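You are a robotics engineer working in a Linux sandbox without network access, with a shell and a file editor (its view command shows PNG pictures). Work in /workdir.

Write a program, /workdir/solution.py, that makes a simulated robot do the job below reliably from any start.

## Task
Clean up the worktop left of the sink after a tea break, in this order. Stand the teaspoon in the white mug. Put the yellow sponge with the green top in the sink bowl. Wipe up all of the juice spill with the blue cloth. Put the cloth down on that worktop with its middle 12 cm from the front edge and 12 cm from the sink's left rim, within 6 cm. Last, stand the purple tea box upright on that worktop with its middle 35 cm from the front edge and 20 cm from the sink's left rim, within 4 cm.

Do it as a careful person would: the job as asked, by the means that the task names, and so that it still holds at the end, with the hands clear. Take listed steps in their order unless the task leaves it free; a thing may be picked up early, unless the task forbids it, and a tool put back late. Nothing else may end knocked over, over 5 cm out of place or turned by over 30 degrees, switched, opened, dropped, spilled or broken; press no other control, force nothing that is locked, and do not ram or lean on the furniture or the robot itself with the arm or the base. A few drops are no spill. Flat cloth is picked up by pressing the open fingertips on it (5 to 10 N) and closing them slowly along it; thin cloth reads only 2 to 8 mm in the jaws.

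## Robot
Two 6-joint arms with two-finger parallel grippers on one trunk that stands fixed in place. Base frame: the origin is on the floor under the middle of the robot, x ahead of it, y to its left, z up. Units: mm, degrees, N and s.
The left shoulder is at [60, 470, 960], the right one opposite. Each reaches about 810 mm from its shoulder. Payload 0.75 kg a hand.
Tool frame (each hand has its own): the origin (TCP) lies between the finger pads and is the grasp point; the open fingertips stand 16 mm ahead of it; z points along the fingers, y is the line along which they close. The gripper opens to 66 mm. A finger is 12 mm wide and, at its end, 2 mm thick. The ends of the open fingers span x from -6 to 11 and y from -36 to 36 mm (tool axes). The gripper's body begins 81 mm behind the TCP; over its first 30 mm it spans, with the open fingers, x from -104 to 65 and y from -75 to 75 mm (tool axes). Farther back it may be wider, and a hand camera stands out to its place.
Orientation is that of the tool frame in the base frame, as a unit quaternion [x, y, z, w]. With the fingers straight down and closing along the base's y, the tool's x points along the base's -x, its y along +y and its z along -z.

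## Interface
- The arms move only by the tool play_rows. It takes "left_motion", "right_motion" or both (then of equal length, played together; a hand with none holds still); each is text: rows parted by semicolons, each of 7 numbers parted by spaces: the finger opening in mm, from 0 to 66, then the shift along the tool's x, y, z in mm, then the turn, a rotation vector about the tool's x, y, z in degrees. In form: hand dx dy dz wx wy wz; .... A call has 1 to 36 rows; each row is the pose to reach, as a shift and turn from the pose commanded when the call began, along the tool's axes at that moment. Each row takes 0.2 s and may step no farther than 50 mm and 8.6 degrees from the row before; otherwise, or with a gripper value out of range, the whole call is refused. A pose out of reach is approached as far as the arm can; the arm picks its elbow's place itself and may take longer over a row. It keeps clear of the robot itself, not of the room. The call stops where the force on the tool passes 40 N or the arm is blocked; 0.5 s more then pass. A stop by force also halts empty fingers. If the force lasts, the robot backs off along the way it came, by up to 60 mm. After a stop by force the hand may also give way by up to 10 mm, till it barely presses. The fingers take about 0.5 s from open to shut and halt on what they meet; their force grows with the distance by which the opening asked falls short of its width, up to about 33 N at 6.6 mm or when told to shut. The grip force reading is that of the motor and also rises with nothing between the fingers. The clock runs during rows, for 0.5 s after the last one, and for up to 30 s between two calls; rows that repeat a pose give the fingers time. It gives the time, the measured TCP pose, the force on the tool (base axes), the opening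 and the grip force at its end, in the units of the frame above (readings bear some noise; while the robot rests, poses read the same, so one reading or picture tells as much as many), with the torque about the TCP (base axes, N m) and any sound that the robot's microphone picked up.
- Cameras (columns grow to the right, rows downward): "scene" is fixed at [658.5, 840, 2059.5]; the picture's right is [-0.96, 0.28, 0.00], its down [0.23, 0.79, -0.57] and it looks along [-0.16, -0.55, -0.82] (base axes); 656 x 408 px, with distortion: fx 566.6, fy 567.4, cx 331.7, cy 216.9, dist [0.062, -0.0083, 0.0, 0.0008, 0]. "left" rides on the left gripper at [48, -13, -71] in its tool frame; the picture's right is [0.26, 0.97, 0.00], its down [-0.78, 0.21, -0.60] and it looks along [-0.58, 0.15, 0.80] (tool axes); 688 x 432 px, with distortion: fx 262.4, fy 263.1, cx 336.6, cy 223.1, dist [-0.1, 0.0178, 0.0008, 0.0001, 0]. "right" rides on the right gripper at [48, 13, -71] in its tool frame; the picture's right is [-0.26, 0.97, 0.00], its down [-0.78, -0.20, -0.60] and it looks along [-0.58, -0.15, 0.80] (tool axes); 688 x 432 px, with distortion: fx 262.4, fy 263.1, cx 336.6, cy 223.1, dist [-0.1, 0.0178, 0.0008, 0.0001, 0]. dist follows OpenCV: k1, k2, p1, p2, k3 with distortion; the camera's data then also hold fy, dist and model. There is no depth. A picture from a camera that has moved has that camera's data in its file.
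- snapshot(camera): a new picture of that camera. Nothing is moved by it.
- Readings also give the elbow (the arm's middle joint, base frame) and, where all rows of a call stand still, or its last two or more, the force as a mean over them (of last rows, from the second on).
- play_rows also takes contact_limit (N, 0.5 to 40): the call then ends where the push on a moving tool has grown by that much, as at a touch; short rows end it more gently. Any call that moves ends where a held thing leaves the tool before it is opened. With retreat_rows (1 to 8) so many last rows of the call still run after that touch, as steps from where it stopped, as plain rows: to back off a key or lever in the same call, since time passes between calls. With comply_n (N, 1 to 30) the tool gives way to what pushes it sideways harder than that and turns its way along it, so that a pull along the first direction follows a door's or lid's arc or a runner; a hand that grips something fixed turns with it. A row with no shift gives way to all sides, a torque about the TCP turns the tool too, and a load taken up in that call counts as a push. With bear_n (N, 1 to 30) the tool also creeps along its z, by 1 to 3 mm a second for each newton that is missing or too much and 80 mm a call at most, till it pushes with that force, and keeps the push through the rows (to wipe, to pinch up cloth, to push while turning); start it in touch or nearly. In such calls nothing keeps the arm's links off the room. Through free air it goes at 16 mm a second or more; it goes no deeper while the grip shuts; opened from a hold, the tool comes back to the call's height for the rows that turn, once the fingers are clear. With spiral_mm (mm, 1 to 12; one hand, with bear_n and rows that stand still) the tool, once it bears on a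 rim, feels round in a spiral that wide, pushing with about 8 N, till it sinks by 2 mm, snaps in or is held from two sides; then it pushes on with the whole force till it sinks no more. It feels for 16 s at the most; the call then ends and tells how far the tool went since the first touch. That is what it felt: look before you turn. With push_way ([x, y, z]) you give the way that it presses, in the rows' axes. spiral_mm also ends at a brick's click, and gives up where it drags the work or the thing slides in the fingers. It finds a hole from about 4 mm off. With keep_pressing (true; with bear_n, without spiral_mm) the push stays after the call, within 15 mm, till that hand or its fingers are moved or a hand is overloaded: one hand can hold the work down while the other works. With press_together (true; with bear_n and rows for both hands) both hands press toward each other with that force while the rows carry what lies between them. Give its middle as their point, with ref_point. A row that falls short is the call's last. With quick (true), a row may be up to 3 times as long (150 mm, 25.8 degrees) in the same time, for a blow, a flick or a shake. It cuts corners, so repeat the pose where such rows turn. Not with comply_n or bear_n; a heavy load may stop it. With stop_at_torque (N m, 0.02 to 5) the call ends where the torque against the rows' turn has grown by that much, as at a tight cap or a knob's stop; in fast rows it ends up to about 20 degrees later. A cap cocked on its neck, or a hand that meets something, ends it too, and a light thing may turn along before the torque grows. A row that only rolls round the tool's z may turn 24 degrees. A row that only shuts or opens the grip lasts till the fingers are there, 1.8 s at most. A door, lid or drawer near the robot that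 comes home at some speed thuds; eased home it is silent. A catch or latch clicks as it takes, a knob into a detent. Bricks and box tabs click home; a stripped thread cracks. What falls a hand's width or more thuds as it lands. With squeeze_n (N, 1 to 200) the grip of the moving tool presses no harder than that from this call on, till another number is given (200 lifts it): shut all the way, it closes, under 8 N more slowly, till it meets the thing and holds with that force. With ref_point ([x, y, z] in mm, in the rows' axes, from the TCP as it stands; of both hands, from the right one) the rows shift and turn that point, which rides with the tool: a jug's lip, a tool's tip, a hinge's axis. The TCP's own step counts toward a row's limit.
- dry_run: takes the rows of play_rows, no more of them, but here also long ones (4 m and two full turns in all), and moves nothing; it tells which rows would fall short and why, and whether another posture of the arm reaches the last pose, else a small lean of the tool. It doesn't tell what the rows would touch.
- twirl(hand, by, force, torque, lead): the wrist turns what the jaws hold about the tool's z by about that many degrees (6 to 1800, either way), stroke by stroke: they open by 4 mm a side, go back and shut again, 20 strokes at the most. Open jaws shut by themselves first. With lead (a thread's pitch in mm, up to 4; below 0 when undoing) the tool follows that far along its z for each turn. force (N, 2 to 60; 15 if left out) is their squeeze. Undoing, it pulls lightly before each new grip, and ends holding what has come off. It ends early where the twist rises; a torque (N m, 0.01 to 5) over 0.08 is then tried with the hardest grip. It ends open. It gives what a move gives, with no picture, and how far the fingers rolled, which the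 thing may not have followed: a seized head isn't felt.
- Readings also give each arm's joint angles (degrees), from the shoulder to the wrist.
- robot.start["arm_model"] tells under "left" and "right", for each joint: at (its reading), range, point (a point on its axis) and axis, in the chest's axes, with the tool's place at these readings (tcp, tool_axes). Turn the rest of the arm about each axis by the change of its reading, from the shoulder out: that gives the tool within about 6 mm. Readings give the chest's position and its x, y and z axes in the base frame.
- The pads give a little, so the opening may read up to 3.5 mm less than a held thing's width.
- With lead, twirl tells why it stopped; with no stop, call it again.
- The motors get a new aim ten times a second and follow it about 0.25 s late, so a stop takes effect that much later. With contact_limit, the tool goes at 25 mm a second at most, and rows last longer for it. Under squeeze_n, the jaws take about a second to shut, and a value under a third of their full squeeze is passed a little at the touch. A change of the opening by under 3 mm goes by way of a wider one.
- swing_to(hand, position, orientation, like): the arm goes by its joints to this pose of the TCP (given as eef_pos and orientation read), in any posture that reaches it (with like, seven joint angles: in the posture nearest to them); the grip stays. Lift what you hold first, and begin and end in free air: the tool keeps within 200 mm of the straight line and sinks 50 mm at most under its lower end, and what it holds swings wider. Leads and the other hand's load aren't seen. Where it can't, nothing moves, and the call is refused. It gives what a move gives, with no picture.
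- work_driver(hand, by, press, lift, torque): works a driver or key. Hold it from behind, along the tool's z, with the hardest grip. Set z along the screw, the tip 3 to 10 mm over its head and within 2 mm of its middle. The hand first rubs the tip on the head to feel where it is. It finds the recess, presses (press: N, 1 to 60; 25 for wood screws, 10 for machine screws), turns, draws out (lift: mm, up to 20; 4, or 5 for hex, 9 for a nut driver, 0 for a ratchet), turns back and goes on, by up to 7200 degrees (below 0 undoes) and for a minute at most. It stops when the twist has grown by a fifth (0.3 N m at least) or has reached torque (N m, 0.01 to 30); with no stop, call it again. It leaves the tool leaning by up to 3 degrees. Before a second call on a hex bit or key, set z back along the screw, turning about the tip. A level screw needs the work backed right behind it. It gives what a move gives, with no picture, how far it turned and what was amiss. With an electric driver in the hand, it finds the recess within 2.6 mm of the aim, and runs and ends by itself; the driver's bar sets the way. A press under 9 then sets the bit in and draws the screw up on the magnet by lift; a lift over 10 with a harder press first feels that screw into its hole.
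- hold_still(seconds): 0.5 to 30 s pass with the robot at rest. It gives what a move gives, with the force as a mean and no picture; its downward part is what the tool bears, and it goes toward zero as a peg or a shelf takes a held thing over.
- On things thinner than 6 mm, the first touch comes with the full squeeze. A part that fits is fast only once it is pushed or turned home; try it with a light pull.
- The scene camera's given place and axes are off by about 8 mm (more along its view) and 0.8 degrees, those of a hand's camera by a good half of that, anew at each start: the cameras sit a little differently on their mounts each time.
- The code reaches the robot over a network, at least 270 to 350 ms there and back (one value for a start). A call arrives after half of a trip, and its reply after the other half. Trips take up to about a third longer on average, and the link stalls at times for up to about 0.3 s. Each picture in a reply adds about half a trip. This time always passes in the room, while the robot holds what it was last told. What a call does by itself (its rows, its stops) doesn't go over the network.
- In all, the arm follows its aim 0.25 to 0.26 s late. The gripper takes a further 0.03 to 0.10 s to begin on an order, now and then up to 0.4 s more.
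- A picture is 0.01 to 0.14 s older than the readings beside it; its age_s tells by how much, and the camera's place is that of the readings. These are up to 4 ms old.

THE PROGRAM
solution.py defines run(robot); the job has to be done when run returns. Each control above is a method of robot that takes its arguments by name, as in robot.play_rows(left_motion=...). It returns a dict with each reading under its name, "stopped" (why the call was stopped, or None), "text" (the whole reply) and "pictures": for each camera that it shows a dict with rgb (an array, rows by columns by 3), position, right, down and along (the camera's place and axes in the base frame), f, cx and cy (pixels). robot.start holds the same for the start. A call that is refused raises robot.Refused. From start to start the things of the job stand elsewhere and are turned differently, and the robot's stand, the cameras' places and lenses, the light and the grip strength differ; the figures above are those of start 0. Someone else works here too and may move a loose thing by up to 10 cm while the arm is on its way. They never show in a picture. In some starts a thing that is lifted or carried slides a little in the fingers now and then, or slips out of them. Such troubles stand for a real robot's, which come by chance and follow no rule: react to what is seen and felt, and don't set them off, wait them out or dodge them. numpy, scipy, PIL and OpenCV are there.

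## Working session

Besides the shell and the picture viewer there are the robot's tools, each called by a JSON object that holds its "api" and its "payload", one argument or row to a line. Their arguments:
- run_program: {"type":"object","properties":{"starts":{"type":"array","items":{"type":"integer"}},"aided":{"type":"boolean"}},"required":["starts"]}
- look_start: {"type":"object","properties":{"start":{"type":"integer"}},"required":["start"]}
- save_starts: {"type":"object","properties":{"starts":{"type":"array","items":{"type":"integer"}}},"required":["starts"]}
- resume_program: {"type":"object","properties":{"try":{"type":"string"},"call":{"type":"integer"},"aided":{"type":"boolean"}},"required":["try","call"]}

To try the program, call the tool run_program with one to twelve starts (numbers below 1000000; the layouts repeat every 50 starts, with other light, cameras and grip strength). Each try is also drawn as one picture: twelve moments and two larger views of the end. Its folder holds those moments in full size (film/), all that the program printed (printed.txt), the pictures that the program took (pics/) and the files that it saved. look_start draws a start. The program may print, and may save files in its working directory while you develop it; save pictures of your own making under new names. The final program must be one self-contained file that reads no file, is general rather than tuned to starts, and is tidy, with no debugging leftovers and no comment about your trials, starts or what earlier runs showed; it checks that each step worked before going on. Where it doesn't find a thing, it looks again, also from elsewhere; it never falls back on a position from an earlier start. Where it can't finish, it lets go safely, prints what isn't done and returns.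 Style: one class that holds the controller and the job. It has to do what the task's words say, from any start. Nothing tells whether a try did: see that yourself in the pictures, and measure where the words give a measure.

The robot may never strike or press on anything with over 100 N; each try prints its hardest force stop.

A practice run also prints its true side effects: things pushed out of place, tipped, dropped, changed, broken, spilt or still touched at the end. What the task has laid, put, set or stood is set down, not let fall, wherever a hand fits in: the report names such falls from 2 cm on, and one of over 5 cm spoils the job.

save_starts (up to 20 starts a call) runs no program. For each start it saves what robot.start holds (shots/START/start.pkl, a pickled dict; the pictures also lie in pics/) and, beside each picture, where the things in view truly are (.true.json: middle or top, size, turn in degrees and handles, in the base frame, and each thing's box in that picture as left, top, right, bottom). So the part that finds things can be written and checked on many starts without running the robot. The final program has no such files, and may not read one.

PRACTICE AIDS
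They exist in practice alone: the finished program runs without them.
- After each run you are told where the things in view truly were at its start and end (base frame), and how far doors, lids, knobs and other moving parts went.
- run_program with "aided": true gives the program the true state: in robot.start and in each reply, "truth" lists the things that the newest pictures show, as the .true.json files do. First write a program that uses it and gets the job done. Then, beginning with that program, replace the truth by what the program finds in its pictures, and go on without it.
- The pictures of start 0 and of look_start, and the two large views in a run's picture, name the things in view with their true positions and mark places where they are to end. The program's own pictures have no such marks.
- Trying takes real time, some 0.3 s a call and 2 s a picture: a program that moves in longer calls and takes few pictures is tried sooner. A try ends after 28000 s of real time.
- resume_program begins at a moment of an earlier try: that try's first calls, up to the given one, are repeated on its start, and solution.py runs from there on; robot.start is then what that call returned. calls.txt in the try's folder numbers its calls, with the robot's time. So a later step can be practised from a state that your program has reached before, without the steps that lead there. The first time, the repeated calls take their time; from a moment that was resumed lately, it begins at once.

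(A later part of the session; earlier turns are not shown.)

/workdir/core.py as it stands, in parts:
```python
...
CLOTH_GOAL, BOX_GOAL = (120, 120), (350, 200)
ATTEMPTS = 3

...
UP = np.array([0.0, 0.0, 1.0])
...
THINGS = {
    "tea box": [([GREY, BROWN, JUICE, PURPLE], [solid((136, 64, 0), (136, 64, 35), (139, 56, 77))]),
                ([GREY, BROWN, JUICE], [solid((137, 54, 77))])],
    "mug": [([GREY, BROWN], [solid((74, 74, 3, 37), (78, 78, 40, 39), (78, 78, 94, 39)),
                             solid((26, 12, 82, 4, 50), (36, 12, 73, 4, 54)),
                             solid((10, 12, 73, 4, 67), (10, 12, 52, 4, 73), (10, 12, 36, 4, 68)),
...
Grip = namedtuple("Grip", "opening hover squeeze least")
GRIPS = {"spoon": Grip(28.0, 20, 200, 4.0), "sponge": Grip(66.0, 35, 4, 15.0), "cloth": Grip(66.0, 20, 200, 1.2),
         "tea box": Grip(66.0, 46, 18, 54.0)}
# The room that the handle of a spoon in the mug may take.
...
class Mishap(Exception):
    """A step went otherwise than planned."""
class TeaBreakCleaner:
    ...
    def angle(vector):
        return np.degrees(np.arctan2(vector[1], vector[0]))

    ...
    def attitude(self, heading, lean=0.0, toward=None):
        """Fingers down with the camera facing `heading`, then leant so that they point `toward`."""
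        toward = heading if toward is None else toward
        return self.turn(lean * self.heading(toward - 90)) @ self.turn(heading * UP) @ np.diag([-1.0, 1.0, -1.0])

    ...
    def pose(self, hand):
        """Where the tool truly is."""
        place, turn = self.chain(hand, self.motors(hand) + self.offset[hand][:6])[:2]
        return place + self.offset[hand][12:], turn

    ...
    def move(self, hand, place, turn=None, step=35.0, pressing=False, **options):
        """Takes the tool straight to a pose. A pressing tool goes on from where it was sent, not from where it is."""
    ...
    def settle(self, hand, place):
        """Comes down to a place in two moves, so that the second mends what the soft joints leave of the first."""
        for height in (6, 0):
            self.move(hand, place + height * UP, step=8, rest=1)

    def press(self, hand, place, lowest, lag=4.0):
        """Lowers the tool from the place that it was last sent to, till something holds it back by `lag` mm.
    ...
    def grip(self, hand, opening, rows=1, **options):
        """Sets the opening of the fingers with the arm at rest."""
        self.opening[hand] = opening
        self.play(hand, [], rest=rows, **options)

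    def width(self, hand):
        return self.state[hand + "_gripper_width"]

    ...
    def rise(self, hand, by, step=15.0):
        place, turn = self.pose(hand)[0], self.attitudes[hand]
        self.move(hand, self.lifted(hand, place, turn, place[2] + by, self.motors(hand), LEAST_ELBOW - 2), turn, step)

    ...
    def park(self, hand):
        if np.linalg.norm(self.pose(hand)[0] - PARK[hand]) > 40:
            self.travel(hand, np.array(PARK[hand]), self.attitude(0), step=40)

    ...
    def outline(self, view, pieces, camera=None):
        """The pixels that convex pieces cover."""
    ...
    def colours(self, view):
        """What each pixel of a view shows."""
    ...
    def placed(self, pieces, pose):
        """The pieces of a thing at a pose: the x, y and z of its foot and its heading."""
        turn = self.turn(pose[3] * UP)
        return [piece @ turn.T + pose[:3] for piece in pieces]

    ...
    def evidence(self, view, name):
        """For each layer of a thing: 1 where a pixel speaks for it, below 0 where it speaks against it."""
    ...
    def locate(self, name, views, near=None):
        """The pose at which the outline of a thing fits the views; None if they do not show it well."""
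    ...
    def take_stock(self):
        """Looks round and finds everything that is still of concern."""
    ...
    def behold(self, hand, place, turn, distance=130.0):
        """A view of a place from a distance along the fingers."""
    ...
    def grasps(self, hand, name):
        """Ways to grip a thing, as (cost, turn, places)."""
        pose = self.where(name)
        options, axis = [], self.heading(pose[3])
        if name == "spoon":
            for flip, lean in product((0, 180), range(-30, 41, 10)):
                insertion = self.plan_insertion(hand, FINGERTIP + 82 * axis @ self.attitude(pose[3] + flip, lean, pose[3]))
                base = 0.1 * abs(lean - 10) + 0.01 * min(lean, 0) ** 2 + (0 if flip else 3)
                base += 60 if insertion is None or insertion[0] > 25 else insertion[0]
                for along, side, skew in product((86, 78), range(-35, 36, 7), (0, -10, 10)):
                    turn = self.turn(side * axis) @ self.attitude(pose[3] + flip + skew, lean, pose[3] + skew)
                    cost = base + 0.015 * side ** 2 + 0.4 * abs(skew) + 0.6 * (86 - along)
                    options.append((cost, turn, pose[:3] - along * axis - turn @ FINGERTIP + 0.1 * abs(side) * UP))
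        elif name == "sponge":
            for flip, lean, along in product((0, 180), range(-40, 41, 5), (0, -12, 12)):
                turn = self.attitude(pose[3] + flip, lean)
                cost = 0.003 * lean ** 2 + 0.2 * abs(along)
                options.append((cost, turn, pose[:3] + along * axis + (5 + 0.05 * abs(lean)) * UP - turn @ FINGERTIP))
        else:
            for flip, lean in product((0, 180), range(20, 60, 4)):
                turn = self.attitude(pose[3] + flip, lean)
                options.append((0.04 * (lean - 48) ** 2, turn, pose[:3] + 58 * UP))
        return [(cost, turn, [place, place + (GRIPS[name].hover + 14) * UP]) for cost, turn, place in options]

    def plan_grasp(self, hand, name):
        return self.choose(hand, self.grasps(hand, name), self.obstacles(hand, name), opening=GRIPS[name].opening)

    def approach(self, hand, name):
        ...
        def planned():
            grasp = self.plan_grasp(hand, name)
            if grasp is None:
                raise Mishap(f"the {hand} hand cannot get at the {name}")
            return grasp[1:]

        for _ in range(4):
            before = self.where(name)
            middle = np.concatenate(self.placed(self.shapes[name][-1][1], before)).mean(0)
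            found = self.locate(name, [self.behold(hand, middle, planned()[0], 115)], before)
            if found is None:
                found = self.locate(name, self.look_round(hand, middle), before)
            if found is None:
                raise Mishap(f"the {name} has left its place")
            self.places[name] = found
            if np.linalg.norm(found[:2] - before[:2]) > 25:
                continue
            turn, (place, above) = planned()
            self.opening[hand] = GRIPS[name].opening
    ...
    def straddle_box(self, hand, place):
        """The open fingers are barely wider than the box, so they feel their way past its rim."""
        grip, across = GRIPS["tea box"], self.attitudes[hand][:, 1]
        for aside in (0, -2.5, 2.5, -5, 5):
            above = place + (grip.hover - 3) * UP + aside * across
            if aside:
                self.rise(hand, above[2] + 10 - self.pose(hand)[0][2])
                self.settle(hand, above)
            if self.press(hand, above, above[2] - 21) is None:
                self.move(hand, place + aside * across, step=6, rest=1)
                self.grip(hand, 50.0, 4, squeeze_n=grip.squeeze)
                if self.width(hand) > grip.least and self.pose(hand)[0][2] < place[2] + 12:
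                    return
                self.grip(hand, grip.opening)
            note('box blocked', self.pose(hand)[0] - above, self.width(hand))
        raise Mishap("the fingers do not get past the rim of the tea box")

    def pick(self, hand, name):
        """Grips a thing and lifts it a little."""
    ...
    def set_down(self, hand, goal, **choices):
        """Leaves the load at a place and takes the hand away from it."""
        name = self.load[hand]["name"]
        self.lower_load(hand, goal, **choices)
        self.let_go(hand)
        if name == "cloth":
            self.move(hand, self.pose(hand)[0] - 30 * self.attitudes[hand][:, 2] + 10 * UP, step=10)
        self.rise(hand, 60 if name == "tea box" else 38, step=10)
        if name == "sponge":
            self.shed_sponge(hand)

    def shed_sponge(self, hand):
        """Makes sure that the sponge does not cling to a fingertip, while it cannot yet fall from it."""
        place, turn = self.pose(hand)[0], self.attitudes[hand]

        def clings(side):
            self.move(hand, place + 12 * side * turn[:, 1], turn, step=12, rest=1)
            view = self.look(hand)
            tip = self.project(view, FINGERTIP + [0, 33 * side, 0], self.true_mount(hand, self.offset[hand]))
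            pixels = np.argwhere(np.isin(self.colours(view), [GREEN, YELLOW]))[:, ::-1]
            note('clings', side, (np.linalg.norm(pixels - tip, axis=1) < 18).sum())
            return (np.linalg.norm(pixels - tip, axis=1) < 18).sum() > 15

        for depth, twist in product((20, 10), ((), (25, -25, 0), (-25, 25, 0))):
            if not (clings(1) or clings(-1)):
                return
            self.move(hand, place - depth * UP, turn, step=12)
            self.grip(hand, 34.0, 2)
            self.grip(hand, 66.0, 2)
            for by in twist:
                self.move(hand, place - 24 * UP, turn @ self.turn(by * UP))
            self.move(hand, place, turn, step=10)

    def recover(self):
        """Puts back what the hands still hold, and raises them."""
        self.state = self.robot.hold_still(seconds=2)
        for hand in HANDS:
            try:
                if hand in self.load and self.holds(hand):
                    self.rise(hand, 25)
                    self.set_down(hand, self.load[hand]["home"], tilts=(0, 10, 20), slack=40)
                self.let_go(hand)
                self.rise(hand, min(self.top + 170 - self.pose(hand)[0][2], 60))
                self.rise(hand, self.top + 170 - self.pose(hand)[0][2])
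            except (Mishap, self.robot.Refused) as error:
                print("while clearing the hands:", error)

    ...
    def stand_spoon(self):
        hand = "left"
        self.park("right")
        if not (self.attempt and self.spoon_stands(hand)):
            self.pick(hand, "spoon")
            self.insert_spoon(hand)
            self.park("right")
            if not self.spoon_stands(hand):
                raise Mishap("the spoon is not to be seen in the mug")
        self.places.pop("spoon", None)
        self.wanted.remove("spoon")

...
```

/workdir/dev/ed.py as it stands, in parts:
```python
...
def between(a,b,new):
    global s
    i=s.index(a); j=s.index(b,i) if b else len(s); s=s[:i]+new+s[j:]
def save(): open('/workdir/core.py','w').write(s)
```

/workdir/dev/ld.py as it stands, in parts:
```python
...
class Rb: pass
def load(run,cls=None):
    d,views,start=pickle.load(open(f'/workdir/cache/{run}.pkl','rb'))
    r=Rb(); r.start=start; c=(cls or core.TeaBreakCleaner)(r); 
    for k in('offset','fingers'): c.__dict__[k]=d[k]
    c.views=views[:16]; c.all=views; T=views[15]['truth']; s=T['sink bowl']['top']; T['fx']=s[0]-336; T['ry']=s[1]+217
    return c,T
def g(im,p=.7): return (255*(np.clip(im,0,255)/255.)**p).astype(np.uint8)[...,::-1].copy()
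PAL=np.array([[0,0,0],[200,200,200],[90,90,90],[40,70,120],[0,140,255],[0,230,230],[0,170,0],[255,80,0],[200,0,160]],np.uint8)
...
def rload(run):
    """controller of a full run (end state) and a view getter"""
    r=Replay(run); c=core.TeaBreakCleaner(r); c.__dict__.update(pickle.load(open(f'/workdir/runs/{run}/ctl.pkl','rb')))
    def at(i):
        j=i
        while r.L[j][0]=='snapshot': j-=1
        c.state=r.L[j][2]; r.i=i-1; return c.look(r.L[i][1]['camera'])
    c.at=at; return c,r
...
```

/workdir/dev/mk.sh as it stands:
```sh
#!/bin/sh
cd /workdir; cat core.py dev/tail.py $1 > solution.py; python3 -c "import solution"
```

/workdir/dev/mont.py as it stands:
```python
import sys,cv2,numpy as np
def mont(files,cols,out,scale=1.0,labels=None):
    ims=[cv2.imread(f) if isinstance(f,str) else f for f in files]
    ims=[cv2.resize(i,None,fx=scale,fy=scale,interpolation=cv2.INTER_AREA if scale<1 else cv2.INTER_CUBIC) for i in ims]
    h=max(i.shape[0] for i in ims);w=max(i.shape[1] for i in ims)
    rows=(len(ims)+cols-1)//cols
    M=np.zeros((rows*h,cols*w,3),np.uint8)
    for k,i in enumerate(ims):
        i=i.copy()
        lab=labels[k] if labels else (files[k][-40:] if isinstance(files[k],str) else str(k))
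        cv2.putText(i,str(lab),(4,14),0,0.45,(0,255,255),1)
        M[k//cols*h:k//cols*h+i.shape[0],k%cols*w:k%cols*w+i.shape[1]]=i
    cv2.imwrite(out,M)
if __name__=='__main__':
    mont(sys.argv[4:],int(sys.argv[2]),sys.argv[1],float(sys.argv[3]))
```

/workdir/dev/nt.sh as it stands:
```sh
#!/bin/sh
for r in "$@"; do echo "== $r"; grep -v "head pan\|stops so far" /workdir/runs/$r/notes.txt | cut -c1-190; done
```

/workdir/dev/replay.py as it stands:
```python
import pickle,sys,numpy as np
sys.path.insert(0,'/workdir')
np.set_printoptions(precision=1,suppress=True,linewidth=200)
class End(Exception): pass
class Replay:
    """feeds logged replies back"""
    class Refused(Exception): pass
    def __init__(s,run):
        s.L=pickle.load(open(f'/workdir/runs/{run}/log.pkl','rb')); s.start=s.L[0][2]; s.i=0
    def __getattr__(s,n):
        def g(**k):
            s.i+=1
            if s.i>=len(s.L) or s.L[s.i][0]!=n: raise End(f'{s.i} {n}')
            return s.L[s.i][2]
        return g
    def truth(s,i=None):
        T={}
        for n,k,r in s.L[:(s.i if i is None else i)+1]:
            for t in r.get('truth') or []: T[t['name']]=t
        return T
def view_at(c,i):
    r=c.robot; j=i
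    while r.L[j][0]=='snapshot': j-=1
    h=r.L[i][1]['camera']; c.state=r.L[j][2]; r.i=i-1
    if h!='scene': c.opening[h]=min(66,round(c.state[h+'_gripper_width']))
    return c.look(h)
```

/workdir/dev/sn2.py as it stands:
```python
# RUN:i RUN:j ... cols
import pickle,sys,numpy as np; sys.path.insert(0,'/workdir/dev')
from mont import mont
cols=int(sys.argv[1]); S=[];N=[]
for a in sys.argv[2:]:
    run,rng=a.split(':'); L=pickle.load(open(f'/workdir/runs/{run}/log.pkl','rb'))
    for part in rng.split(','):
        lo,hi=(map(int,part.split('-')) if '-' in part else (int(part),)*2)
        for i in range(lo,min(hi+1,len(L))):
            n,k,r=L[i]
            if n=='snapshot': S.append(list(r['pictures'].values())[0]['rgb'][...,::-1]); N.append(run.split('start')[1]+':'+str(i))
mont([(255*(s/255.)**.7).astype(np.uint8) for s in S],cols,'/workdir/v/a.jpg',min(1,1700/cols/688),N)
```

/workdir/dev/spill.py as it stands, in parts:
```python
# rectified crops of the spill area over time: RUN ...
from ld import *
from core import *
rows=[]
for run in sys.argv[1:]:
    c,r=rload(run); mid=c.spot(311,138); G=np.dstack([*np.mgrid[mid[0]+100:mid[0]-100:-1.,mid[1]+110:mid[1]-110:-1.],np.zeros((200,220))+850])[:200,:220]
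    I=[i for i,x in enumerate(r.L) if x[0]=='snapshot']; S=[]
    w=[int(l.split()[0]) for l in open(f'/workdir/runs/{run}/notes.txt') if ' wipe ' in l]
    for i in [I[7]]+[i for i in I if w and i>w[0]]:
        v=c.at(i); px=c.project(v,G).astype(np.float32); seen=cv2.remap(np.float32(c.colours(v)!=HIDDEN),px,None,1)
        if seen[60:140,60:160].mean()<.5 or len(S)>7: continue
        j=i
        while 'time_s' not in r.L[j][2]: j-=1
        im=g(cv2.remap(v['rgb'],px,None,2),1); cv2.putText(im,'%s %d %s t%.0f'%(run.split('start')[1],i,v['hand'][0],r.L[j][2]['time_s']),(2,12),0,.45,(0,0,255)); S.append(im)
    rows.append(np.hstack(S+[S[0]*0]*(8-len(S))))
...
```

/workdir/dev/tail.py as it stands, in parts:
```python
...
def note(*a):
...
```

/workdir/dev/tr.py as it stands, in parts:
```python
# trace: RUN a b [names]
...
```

```bash
cd /workdir; for s in 0 1 3 8 12 16 18 6; do sh dev/nt.sh 019_start$s | grep -v "level\|found\|clings . 0\|clings -1 0\|cloth \[\|sponge area\|insertion\|set down\|cloth at\|box at" | sed 's/; the commanded pose.*//; s/the held thing left the tool/LEFT/; s/stopped in row//; s/  */ /g; s/\[ /[/g' | tr '\n' ';' | cut -c1-900; echo; done; cd dev; python3 spill.py 019_start0 019_start1 019_start3 019_start8 019_start12 019_start16 019_start18 019_start6; python3 -c "
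import cv2; a=cv2.imread('/workdir/v/a.jpg')[:,:880]; import numpy as np; cv2.imwrite('/workdir/v/a.jpg',cv2.resize(np.hstack([a[:800],a[800:]]),None,fx=.8,fy=.8))"
```

```text
== 019_start0;51 spoon gripped [0.1 1.1 -0.9] 7.20;67 spoon down [517.5 435.1 961.3] [1.8 1.5 -2. ];77 handle [2.6 -3. 0. 312. ] 1.00 0.99;87 sponge gripped [0.3 2. 1.6] 29.40;129 cloth width 9.70;143 wipe [0. 0. -21.] [607. 31.4 875.8];156 juice left 0;185 box blocked [0.8 -1.5 -7.1] 65.90;192 box blocked [1.1 -1.2 -6.9] 65.90;202 box blocked [5.3 0.1 -14.6] 65.80;209 box blocked [-0.1 -2. -7.4] 65.90;224 box blocked [-0.3 -1.9 -37.5] 66.10;282 tea box gripped [-7.2 1.9 -5.6] 62.80;

== 019_start1;52 spoon gripped [0.1 4.9 0.2] 7.10;68 spoon down None [0.9 0.6 -2.4];78 handle [2. -0.2 0. 352.5] 1.00 0.99;87 sponge gripped [-0.1 -0.7 -2.7] 56.50;113 sponge gripped [-0.1 -0.8 0.6] 56.40;130 clings 1 261;132 t 240.90 [' 2 (right hand): LEFT;137 clings 1 247;139 t 250.60 [' 2 (right hand): LEFT;147 clings 1 280;156 clings 1 368;162 clings 1 297;171 clings 1 312;173 t 302.80 [' 2 (right hand): LEFT;200 cloth width 9.80;213 wipe [0. 0. -18.] [559.9 27.1 875. ];226 juice left 0;263 tea box gripped [-1.4 -0.7 -0.6] 64.60;

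== 019_start3;51 spoon gripped [-1.5 -0.8 0.8] 7.30;67 spoon down None [0.7 0.7 -2.8];77 handle [3.9 -1. 0. 345. ] 1.00 0.99;87 sponge gripped [1.2 1.1 1.7] 27.20;127 cloth width 10.10;139 wipe [0. 0. -15.] [624.7 48.7 876.8];152 juice left 0;189 tea box gripped [-7. 0.4 -4.8] 60.20;

== 019_start8;48 spoon gripped [-1.7 0.4 -1.8] 7.10;50 t 99.20 [' 9 (left hand): LEFT;97 handle [0. 0. 0. 141.] 0.00 0.00;111 spoon gripped [-1.2 -0.7 -7.5] 7.90;126 spoon down [625. 311.6 970.7] [0.3 -2.6 1.6];136 handle [2. -1.5 0. 323.5] 1.00 0.99;145 sponge gripped [-0.6 -0.2 2.3] 25.80;173 sponge gripped [1.3 1.3 1.8] 26.00;213 cloth width 9.90;226 wipe [0. 0. -18.] [620.1 44.8 875. ];239 juice left 0;275 tea box gripped [-2.1 -0.2 -0.4] 64.30;

== 019_start12;50 spoon gripped [0.8 -1.4 0.1] 7.10;66 spoon down [608.1 265.1 967.9] [0.7 -2.1 -0.2];76 handle [2.9 -2. 0. 325.5] 1.00 0.99;85 sponge gripped [-1.3 -0.2 1.6] 56.10;114 sponge gripped [0.3 -0.4 -3.2] 57.60;153 t 281.10 [' 1 (left hand): LEFT;155 cloth width 8.50;167 wipe [0. 0. -15.] [574.9 2.9 879.9];180 juice left 0;214 tea box gripped [-0.8 -0.2 -0.2] 64.80;

== 019_start16;50 spoon gripped [2.6 -1.8 -1.5] 7.80;65 spoon down None [0.7 -1.6 -2.3];75 handle [1.9 -0.6 0. 337.5] 1.00 0.99;85 sponge gripped [0.3 -0.2 0.9] 56.30;101 clings 1 200;107 clings 1 217;116 clings 1 346;118 t 210.00 [' 2 (right hand): LEFT;126 clings 1 350;132 clings 1 271;141 clings 1 350;143 t 248.60 [' 2 (right hand): LEFT;172 cloth width 9.20;185 wipe [0. 0. -18.] [577.9 1.8 879.3];198 juice left 0;235 tea box gripped [-6.2 0. -7.6] 60.00;

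== 019_start18;51 spoon gripped [0.7 -2. 1.7] 7.30;99 handle [0. 0. 0. 162.] 0.00 0.00;116 spoon gripped [-1.4 -0.3 0.3] 6.90;129 spoon down [602.5 330.6 962. ] [1.1 -1. 7.8];139 handle [2.3 -0.9 0. 339.5] 1.00 0.99;149 sponge gripped [-1. -1.2 -1.5] 56.70;167 clings 1 346;173 clings 1 315;182 clings 1 331;191 clings 1 349;197 clings 1 307;206 clings 1 263;242 cloth width 9.40;254 wipe [0. 0. -15.] [553.3 -25.6 877.9];267 juice left 0;296 box blocked [0.9 0. -8.4] 66.00;310 tea box gripped [-7. -1.5 -4. ] 62.80;

== 019_start6;51 spoon gripped [1.2 -0.8 -0.8] 7.30;67 spoon down [475. 413.8 966. ] [1.4 2.4 -0.8];77 handle [1.9 1.3 0. 6.5] 1.00 0.99;88 sponge gripped [2.2 -0.9 -2.1] 55.70;133 cloth width 9.90;146 wipe [0. 0. -18.] [564. 22.2 875.4];159 juice left 0;189 box blocked [1.4 -1.4 -7.7] 66.00;196 box blocked [1.7 -0.5 -7.4] 66.00;203 box blocked [-0.1 -0. -7.4] 66.00;216 tea box gripped [-6.6 -2.1 -5.2] 63.60;
```

View /workdir/v/a.jpg

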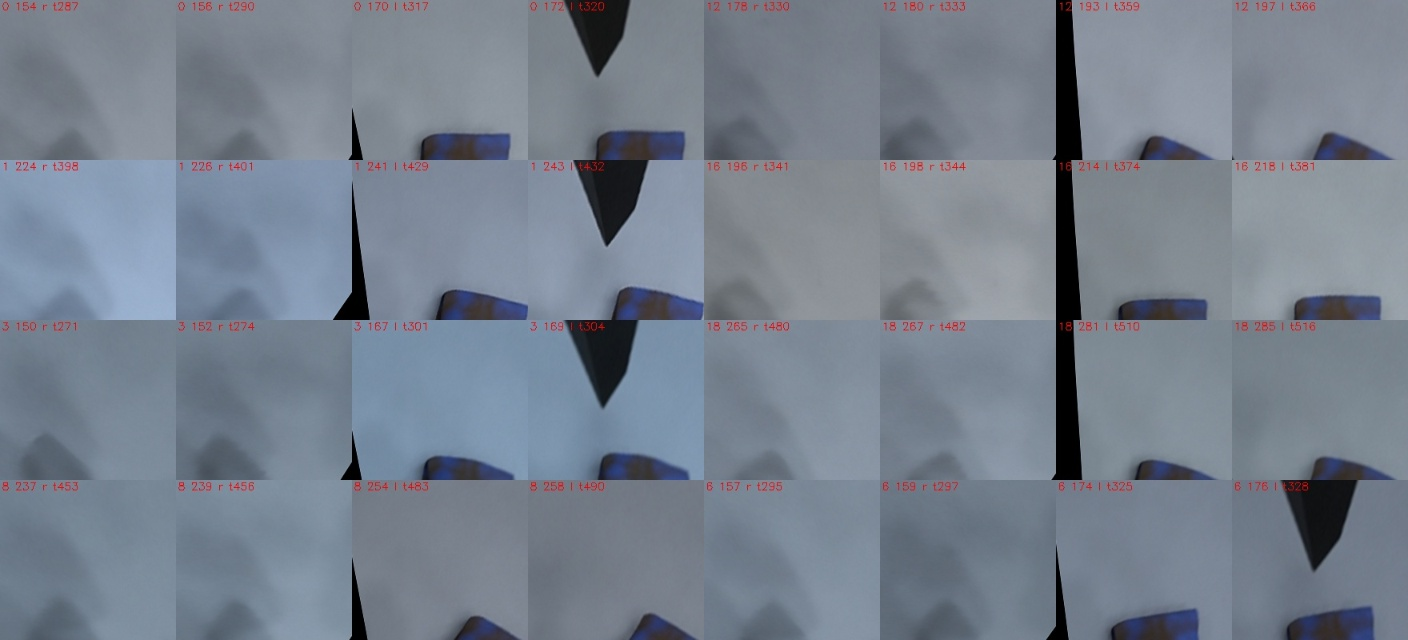

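```bash
cd /workdir && python3 dev/tr.py 019_start16 84 152 | grep "sponge" | sed 's/ F .* w / w /; s/ 0 0$//' | cut -c1-70 | paste - - ; python3 dev/tr.py 019_start18 160 220 | grep "sponge" | sed 's/ F .* w / w /; s/ 0 0$//' | cut -c1-70 | tail -12 | paste - -;  python3 dev/tr.py 019_start1 160 184 | grep "sponge" | sed 's/ F .* w / w /; s/ 0 0$//' | cut -c1-70 | tail -8 | paste - -; python3 dev/sn2.py 3 019_start16:101,107,141 019_start18:167,206 019_start1:130
```

```text
86 r 5 390 5 899 ln 10 w 56.3    | sponge 389 10 894	87 r 26 555 -264 769 ln 11 w 56.3    | sponge 557 -258 766
88 r 3 550 -265 751 ln 9 w 56.3    | sponge 551 -259 747	89 r 2 549 -265 747 ln 9 w 56.3    | sponge 551 -259 744
90 r 2 548 -264 744 ln 9 w 56.3    | sponge 550 -259 741	91 r 2 549 -264 743 ln 9 w 56.3    | sponge 551 -258 739
93 r 2 550 -263 739 ln 9 w 56.3    | sponge 551 -258 735	94 r 2 549 -263 735 ln 9 w 56.3    | sponge 551 -258 732
95 r 2 548 -264 730 ln 9 w 56.3    | sponge 550 -258 727	96 r 3 552 -262 730 ln 10 w 56.3    | sponge 554 -257 726
99 r 5 550 -263 760 ln 9 w 65.9    | sponge 554 -258 728	100 r 2 547 -253 761 ln 10 w 65.9    | sponge 553 -248 729
102 r 3 548 -263 744 ln 10 w 65.9    | sponge 555 -254 726	105 r 3 552 -261 757 ln 10 w 66.0    | sponge 557 -255 727
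106 r 3 545 -252 761 ln 10 w 66.0    | sponge 553 -246 729	108 r 4 551 -262 744 ln 10 w 66.0    | sponge 558 -253 726
111 r 4 552 -262 738 ln 10 w 65.7    | sponge 560 -255 725	112 r 9 547 -263 734 ln 10 w 65.7    | sponge 557 -252 726
113 r 5 550 -264 736 ln 10 w 65.7    | sponge 561 -256 727	114 r 4 548 -262 756 ln 10 w 65.7    | sponge 560 -253 743
115 r 3 546 -253 762 ln 10 w 65.7    | sponge 558 -245 748	117 r 4 551 -262 745 ln 11 w 65.7    | sponge 563 -253 734
118 r 2 552 -261 744 ln 11 w 36.5  STOP  | sponge 563 -252 732	119 r 3 552 -262 741 ln 11 w 35.6    | sponge 564 -253 730
120 r 2 550 -263 739 ln 10 w 65.8    | sponge 562 -254 726	121 r 5 550 -263 737 ln 10 w 65.6    | sponge 561 -250 726
122 r 9 550 -263 736 ln 10 w 65.8    | sponge 565 -256 727	123 r 4 551 -263 736 ln 10 w 65.8    | sponge 565 -253 726
124 r 4 548 -264 757 ln 10 w 65.8    | sponge 562 -255 742	125 r 4 547 -251 762 ln 10 w 65.8    | sponge 561 -241 746
127 r 3 552 -261 754 ln 11 w 65.8    | sponge 558 -252 729	128 r 2 552 -262 752 ln 11 w 35.2    | sponge 559 -253 727
131 r 4 545 -253 760 ln 10 w 65.8    | sponge 560 -243 728	133 r 3 550 -259 757 ln 10 w 65.8    | sponge 563 -248 727
134 r 2 552 -259 757 ln 11 w 34.6    | sponge 564 -250 726	136 r 5 553 -263 740 ln 11 w 65.8    | sponge 565 -255 725
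137 r 8 545 -264 731 ln 9 w 65.8    | sponge 558 -250 726	138 r 5 553 -262 737 ln 10 w 65.8    | sponge 569 -252 729
139 r 4 548 -263 756 ln 9 w 65.8    | sponge 563 -253 743	140 r 4 547 -253 761 ln 10 w 65.8    | sponge 562 -243 746
142 r 3 551 -261 756 ln 11 w 65.8    | sponge 566 -251 743	143 r 2 551 -260 755 ln 11 w 38.3  STOP  | sponge 566 -250 741
144 r 3 551 -262 751 ln 11 w 35.9    | sponge 566 -252 738	145 r 2 549 -263 749 ln 10 w 65.9    | sponge 563 -253 726
146 r 4 550 -264 739 ln 10 w 65.8    | sponge 563 -251 725	147 r 8 550 -263 734 ln 10 w 65.5    | sponge 565 -257 726
148 r 5 548 -263 733 ln 10 w 65.5    | sponge 563 -253 725	149 r 3 548 -264 757 ln 9 w 65.5    | sponge 563 -254 743
150 r 10 471 -301 928 ln 21 w 65.5    | sponge 560 -257 726	
198 r 3 555 -261 753 ln 11 w 65.5    | sponge 558 -253 726	200 r 2 554 -264 750 ln 11 w 66.1    | sponge 559 -256 726
201 r 5 553 -265 736 ln 10 w 66.1    | sponge 561 -258 725	202 r 9 551 -264 731 ln 10 w 66.1    | sponge 560 -253 726
203 r 6 552 -267 732 ln 10 w 66.1    | sponge 563 -257 726	205 r 2 548 -255 758 ln 11 w 66.1    | sponge 561 -247 727
207 r 3 552 -262 751 ln 10 w 66.1    | sponge 564 -250 726	210 r 4 553 -265 734 ln 10 w 65.8    | sponge 565 -253 725
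211 r 8 552 -266 733 ln 10 w 65.8    | sponge 569 -259 726	212 r 5 551 -266 732 ln 10 w 65.8    | sponge 567 -256 726
213 r 3 551 -265 757 ln 10 w 65.8    | sponge 567 -255 744	214 r 10 468 -298 926 ln 20 w 65.8    | sponge 558 -263 725
168 r 5 551 -218 732 ln 15 w 65.9    | sponge 572 -193 726	169 r 4 551 -218 754 ln 15 w 65.9    | sponge 574 -192 736
170 r 3 544 -207 758 ln 15 w 65.9    | sponge 568 -186 727	172 r 3 552 -215 751 ln 16 w 65.9    | sponge 572 -190 726
173 r 2 553 -214 753 ln 16 w 38.5  STOP  | sponge 574 -190 726	176 r 4 550 -218 733 ln 15 w 66.0    | sponge 569 -187 726
177 r 8 553 -217 732 ln 15 w 66.0    | sponge 587 -195 726	178 r 5 550 -216 733 ln 15 w 66.0    | sponge 591 -186 726
```

View /workdir/v/a.jpg

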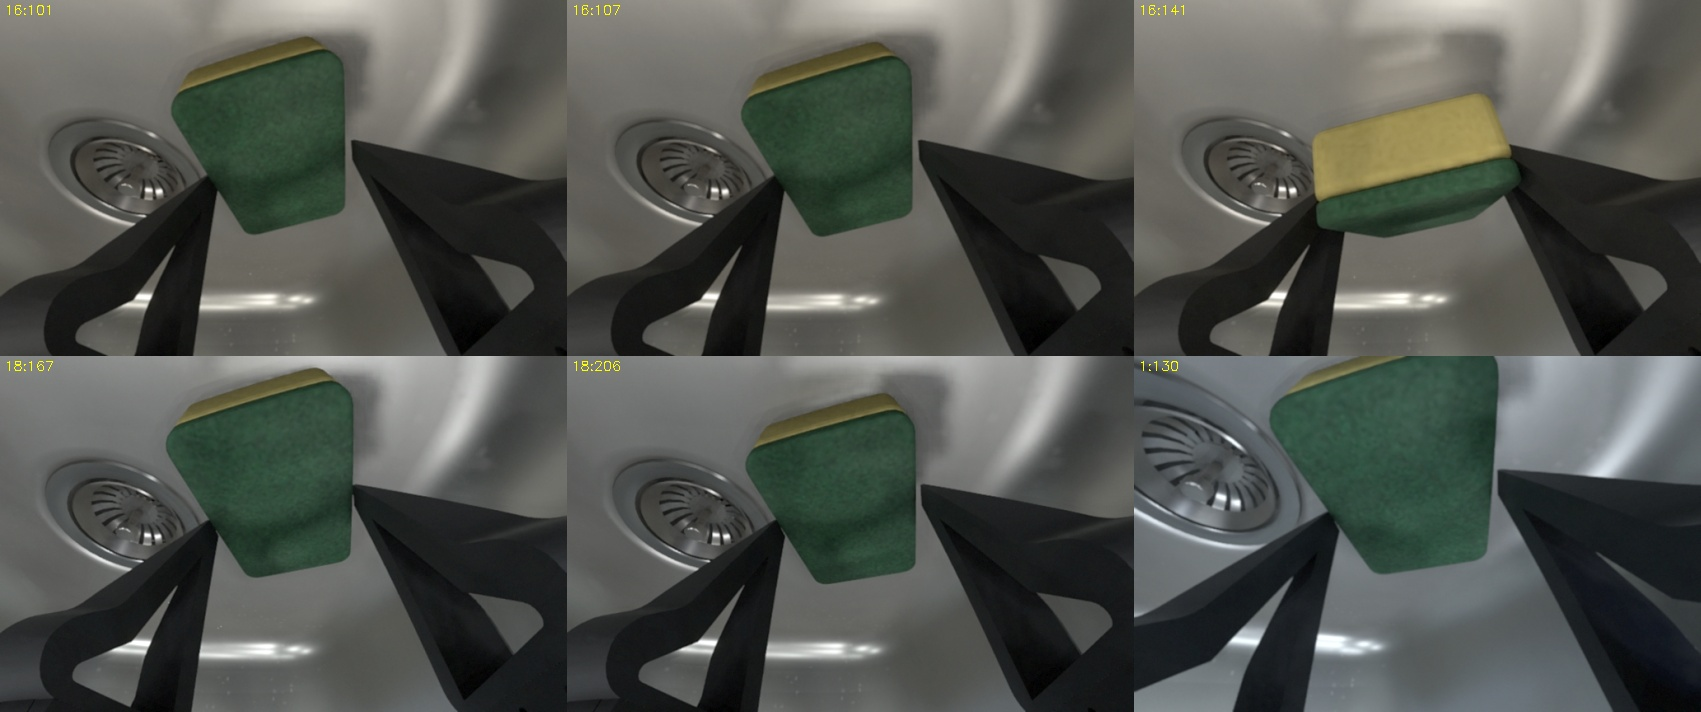

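```bash
cd /workdir && grep -h "tea box found" runs/019_start{0,3,6,16,18,1,8,12}/notes.txt | cut -c1-130; python3 dev/tr.py 019_start0 177 226 | awk 'NR<3 || /tea box/ || ($1>181 && $1<187) || $1>217' | cut -c1-90; python3 dev/tr.py 019_start0 279 284 | cut -c1-90;  python3 dev/tr.py 019_start3 185 191| cut -c1-90; python3 dev/tr.py 019_start6 212 218| cut -c1-90;  python3 dev/tr.py 019_start8 46 52| cut -c1-90;  python3 dev/tr.py 019_start18 49 54| cut -c1-90; python3 dev/tr.py 019_start8 106 114| cut -c1-90
```

```text
180 tea box found [386.7 217.7 850.   99.5] closer [-2.   6.8  0.  -3. ] 0.99 shift [ 4.7 -0.9 -5.2]
271 tea box found [380.3 216.  850.   95. ] closer [-0.2  8.   0.  -0.5] 0.99 shift [ 5.8  0.5 -5.6]
177 tea box found [364.1 243.  850.   86. ] closer [-1.4  1.1  0.   1. ] 0.99 shift [-0.7  1.5  0.7]
184 tea box found [326.8 208.4 850.  105. ] closer [-2.6  1.9  0.  -1. ] 0.99 shift [ 1.7 -2.  -1.9]
224 tea box found [339.  163.5 850.   33. ] closer [ 0.6  0.9  0.  -2. ] 0.99 shift [ 0.7 -0.5 -0.8]
291 tea box found [361.1 175.  850.  116. ] closer [-2.2  3.4  0.  -0.5] 0.99 shift [ 2.9 -0.5 -2.8]
251 tea box found [394.5 242.1 850.   83.5] closer [-0.5 -0.9  0.  -0.5] 0.99 shift [ 0.7  0.4 -0.7]
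264 tea box found [414.4 231.2 850.  170. ] closer [ 2.  -0.3  0.   0. ] 0.99 shift [-1.3 -0.   1.5]
203 tea box found [390.2 174.5 850.  175. ] closer [ 4.  -0.3  0.  -1. ] 0.99 shift [-2.7 -0.   3. ]
177 l 7 388 220 968 ln 48 F -12 6 0 w 65.9   
178 l 4 388 215 962 ln 48 F 5 0 7 w 65.9   
182 l 2 387 218 948 ln 48 F 3 0 7 w 65.9   
183 l 2 388 217 946 ln 48 F 4 1 7 w 65.9   
184 l 2 387 217 944 ln 48 F 4 1 9 w 65.9   
185 l 2 387 216 944 ln 49 F 3 0 10 w 65.9   
186 l 3 385 218 956 ln 47 F -2 1 -10 w 65.9   
203 l 3 391 219 954 ln 47 F -1 1 -10 w 65.9    | tea box 384 227 889 94 0
218 l 2 393 219 937 ln 48 F 4 -1 8 w 65.9   
219 l 2 395 219 934 ln 48 F 1 1 8 w 65.8   
220 l 2 395 218 932 ln 49 F 2 0 9 w 65.8   
221 l 2 395 218 929 ln 49 F 5 -0 8 w 65.8    | tea box 381 227 891 94 4
222 l 5 391 217 914 ln 49 F 2 6 19 w 65.9    | tea box 372 226 896 94 16
223 l 4 391 216 915 ln 49 F -1 4 18 w 50.4    | tea box 377 226 894 94 10
224 l 1 391 217 913 ln 49 F -3 5 18 w 66.1    | tea box 372 225 896 94 16
225 l 1 390 216 913 ln 49 F -4 4 18 w 66.1   
226 l 2 390 216 913 ln 49 F -3 4 16 w 66.1   
279 l 2 379 216 930 ln 44 F 4 -1 8 w 66.1   
280 l 5 383 215 917 ln 45 F -2 2 16 w 66.1    | tea box 386 224 889 94 0
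281 l 4 383 215 917 ln 45 F -1 4 19 w 62.6   
282 l 2 383 215 917 ln 45 F -1 4 18 w 62.8   
283 l 5 380 217 936 ln 43 F -1 1 -12 w 59.7    | tea box 385 227 907 94 2
284 l 17 680 151 952 ln 45 F -18 11 -1 w 59.6    | tea box 678 155 921 152 2
185 l 2 363 242 932 ln 48 F 0 -2 5 w 66.0   
186 l 2 363 242 929 ln 48 F 1 -2 5 w 66.0   
187 l 5 365 244 916 ln 48 F 4 -5 18 w 66.0   
188 l 4 363 244 916 ln 48 F -2 -4 19 w 60.2   
189 l 2 363 244 916 ln 48 F -3 -4 20 w 60.2   
190 l 5 363 244 934 ln 49 F 0 -1 -10 w 60.2    | tea box 372 229 905 -92 1
191 l 23 669 156 959 ln 48 F 3 -2 5 w 59.5    | tea box 666 150 930 -176 1
212 l 2 321 204 934 ln 48 F 1 -0 5 w 66.0   
213 l 2 320 205 931 ln 48 F 1 -0 6 w 66.1   
214 l 5 324 207 916 ln 49 F -1 3 14 w 66.0    | tea box 321 216 890 -78 3
215 l 4 324 207 916 ln 49 F -5 3 11 w 63.6   
216 l 2 324 207 916 ln 49 F -5 4 12 w 63.6   
217 l 5 321 208 937 ln 47 F 1 -3 -12 w 63.1    | tea box 317 217 911 -78 5
218 l 18 635 142 950 ln 49 F -17 13 -1 w 63.0    | tea box 629 152 922 -32 3
46 l 1 518 142 871 ln 0 F -5 3 2 w 15.3   
47 l 2 518 142 868 ln 0 F 6 -3 5 w 15.3   
48 l 2 518 142 868 ln 0 F -4 3 4 w 7.1   
49 l 5 516 142 894 ln 0 F -0 1 -8 w 7.1    | teaspoon 523 186 884 88 2
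50 l 24 504 157 966 ln 3 F -21 15 -8 w 0.0  STOP  | teaspoon 538 183 857 24 177
51 l 1 504 157 966 ln 3 F -11 9 -2 w 0.0   
52 l 2 503 157 965 ln 2 F -3 3 2 w 66.0   
49 l 1 603 183 867 ln 14 F 16 -7 12 w 15.4   
50 l 2 603 183 866 ln 14 F 20 -10 15 w 15.9   
51 l 2 604 182 866 ln 15 F 21 -10 13 w 7.3   
52 l 6 601 184 891 ln 13 F -30 15 -5 w 1.4    | teaspoon 570 161 884 -150 73
53 l 1 601 183 891 ln 13 F -27 14 -4 w 1.4   
54 l 2 603 182 893 ln 13 F 11 -6 6 w 65.8    | teaspoon 558 183 857 -156 18
106 l 3 488 161 877 ln 17 F -6 6 -2 w 28.0   
107 l 2 489 160 876 ln 17 F 2 -2 3 w 28.0   
108 l 2 490 159 876 ln 17 F 1 -0 3 w 28.0   
109 l 1 490 159 876 ln 17 F -0 0 2 w 14.5   
110 l 2 490 159 874 ln 17 F 7 -5 4 w 14.5   
111 l 2 489 159 873 ln 17 F -12 10 0 w 7.9    | teaspoon 539 183 858 26 176
112 l 5 491 160 905 ln 17 F -2 2 -7 w 7.9    | teaspoon 540 184 889 26 176
113 l 26 621 312 1098 ln 59 F 21 -2 3 w 7.9    | teaspoon 625 313 1047 137 108
114 l 4 626 312 1086 ln 59 F 2 1 6 w 7.9    | teaspoon 629 314 1035 138 109
```

```bash
cd /workdir; cat > /tmp/b.py <<'E'
import sys,re; sys.path.insert(0,'/workdir/dev')
from ld import *
S=[];N=[]
for run in ('019_start0','019_start6','019_start12'):
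    c,r=rload(run); l=[l for l in open(f'/workdir/runs/{run}/notes.txt') if 'tea box found' in l][0]; i=int(l.split()[0])-4; p=np.array(re.search(r'\[(.*?)\]',l)[1].split(),float)
    v=c.at(i); im=g(v['rgb']); lab=PAL[c.colours(v)]; c.places.pop('tea box',0); e=c.evidence(v,'tea box')
    for k,(cols,pieces) in enumerate(core.THINGS['tea box']):
        m=c.outline(v,c.placed(pieces,np.array(p))); cv2.drawContours(im,cv2.findContours(m,0,1)[0],-1,(0,255,255*k),1)
    S.append(np.hstack([x[:230,240:530] for x in (im,lab,np.uint8(np.dstack([e[0],e[0],e[1]])*127+128))]))
cv2.imwrite('/workdir/v/a.jpg',cv2.resize(np.vstack(S),None,fx=1.5,fy=1.5))
E
python3 /tmp/b.py
```

```text
(no output)
```

View /workdir/v/a.jpg

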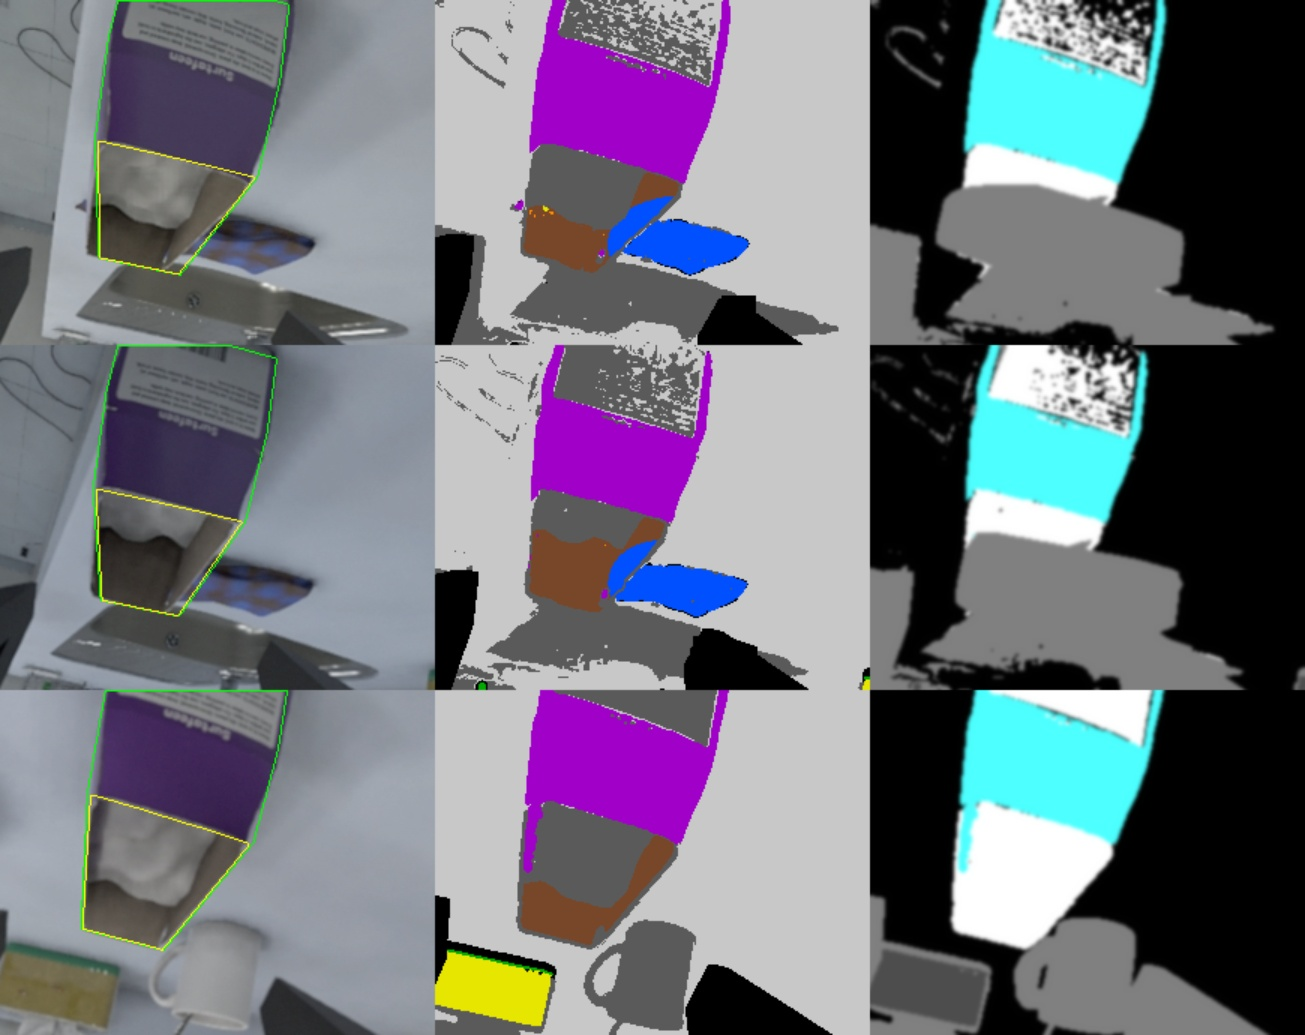

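```bash
cd /workdir && cat > /tmp/e.py <<'E'
import sys; sys.path.insert(0,'/workdir/dev'); import ed; from ed import *
rep('Grip(28.0, 20, 200, 4.0)','Grip(28.0, 20, 200, 0.7)')
rep('Grip(66.0, 46, 18, 54.0)','Grip(66.0, 38, 18, 54.0)')
rep("pose[:3] + 58 * UP","pose[:3] + 67 * UP")
rep("ATTEMPTS = 3","ATTEMPTS = 5")
between("        for aside in (0, -2.5, 2.5, -5, 5):","            note('box blocked'",'''        for aside in (0, -2.5, 2.5, -4.5, 4.5):
            above = place + (grip.hover - 3) * UP + aside * across
            if aside:
                self.rise(hand, above[2] + 14 - self.pose(hand)[0][2])
                self.settle(hand, above)
            self.press(hand, above, place[2])
            if self.pose(hand)[0][2] < place[2] + 7:
                self.grip(hand, 50.0, 4, squeeze_n=grip.squeeze)
                if self.width(hand) > grip.least:
                    return
                self.grip(hand, grip.opening)
''')
rep('''            found = self.locate(name, [self.behold(hand, middle, planned()[0], 115)], before)
''','''            turn = planned()[0]
            if name == "tea box":
                turn = self.attitude(self.angle(turn[:, 1]) - 90, 5)
            found = self.locate(name, [self.behold(hand, middle, turn, 115)], before)
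''')
rep('self.rise(hand, 60 if name == "tea box" else 38, step=10)','self.rise(hand, 52, step=10)')
between("        for depth, twist in product((20, 10)","    def recover",'''        for depth, slide in ((24, 0), (20, 0), (16, 25), (16, -25), (12, 0), (12, 0)):
            if not (clings(1) or clings(-1)):
                return
            self.move(hand, place - depth * UP, step=12)
            self.grip(hand, 34.0, 2)
            self.grip(hand, 66.0, 2)
            if slide:
                self.move(hand, place - 32 * UP + slide * turn[:, 0] * [1, 1, 0], step=12)
            self.move(hand, place + 5 * UP, step=10)

''')
rep('''            self.pick(hand, "spoon")
''','''            self.pick(hand, "spoon")
            if not 4 < self.width(hand) < 12:
                raise Mishap("the spoon has turned in the fingers")
''')
save()
E
python3 /tmp/e.py; cat > dev/e_box.py <<'E'

def experiment(c,r):
    c.take_stock(); c.park('right'); h='left'; g=np.random.default_rng(1)
    for k in range(3):
        try:
            P=c.places['tea box']; turn=c.plan_grasp(h,'tea box')[1]; hd=c.angle(turn[:,1])-90; F=[P]
            for lean,d in ((25,115),(-8,115),(5,80)):
                F.append(c.locate('tea box',[c.behold(h,P[:3]+77*UP,c.attitude(hd,lean),d)],P))
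            T0=dict(r.truth['tea box']); n=len(LOG); c.pick(h,'tea box'); F.append(np.r_[c.load[h]['home'],hd]); T1=r.truth['tea box']; p,R=c.pose(h); y=R[:,1]
            want=np.array(T0['centre'])@y+(p-T1['centre'])@y
            print('lat',' '.join('%.1f/%.0f'%(f[:3]@y-want,(f[3]-T0['yaw']+90)%180-90) if f is not None else 'None' for f in F),'calls',len(LOG)-n,'tilt',T1.get('tilt'),'dz %.0f'%(p[2]-T1['centre'][2]),c.width(h))
            home=c.load[h]['home']; c.set_down(h,home+[6,0,0],along=hd+g.uniform(-25,25),slack=5)
            c.places['tea box']=np.r_[c.pose(h)[0][:2],850,c.angle(c.attitudes[h][:,1])-90]
        except Mishap as e: print(e); c.recover(); c.take_stock()
E
sh dev/mk.sh dev/e_box.py
```

```text
(no output)
```

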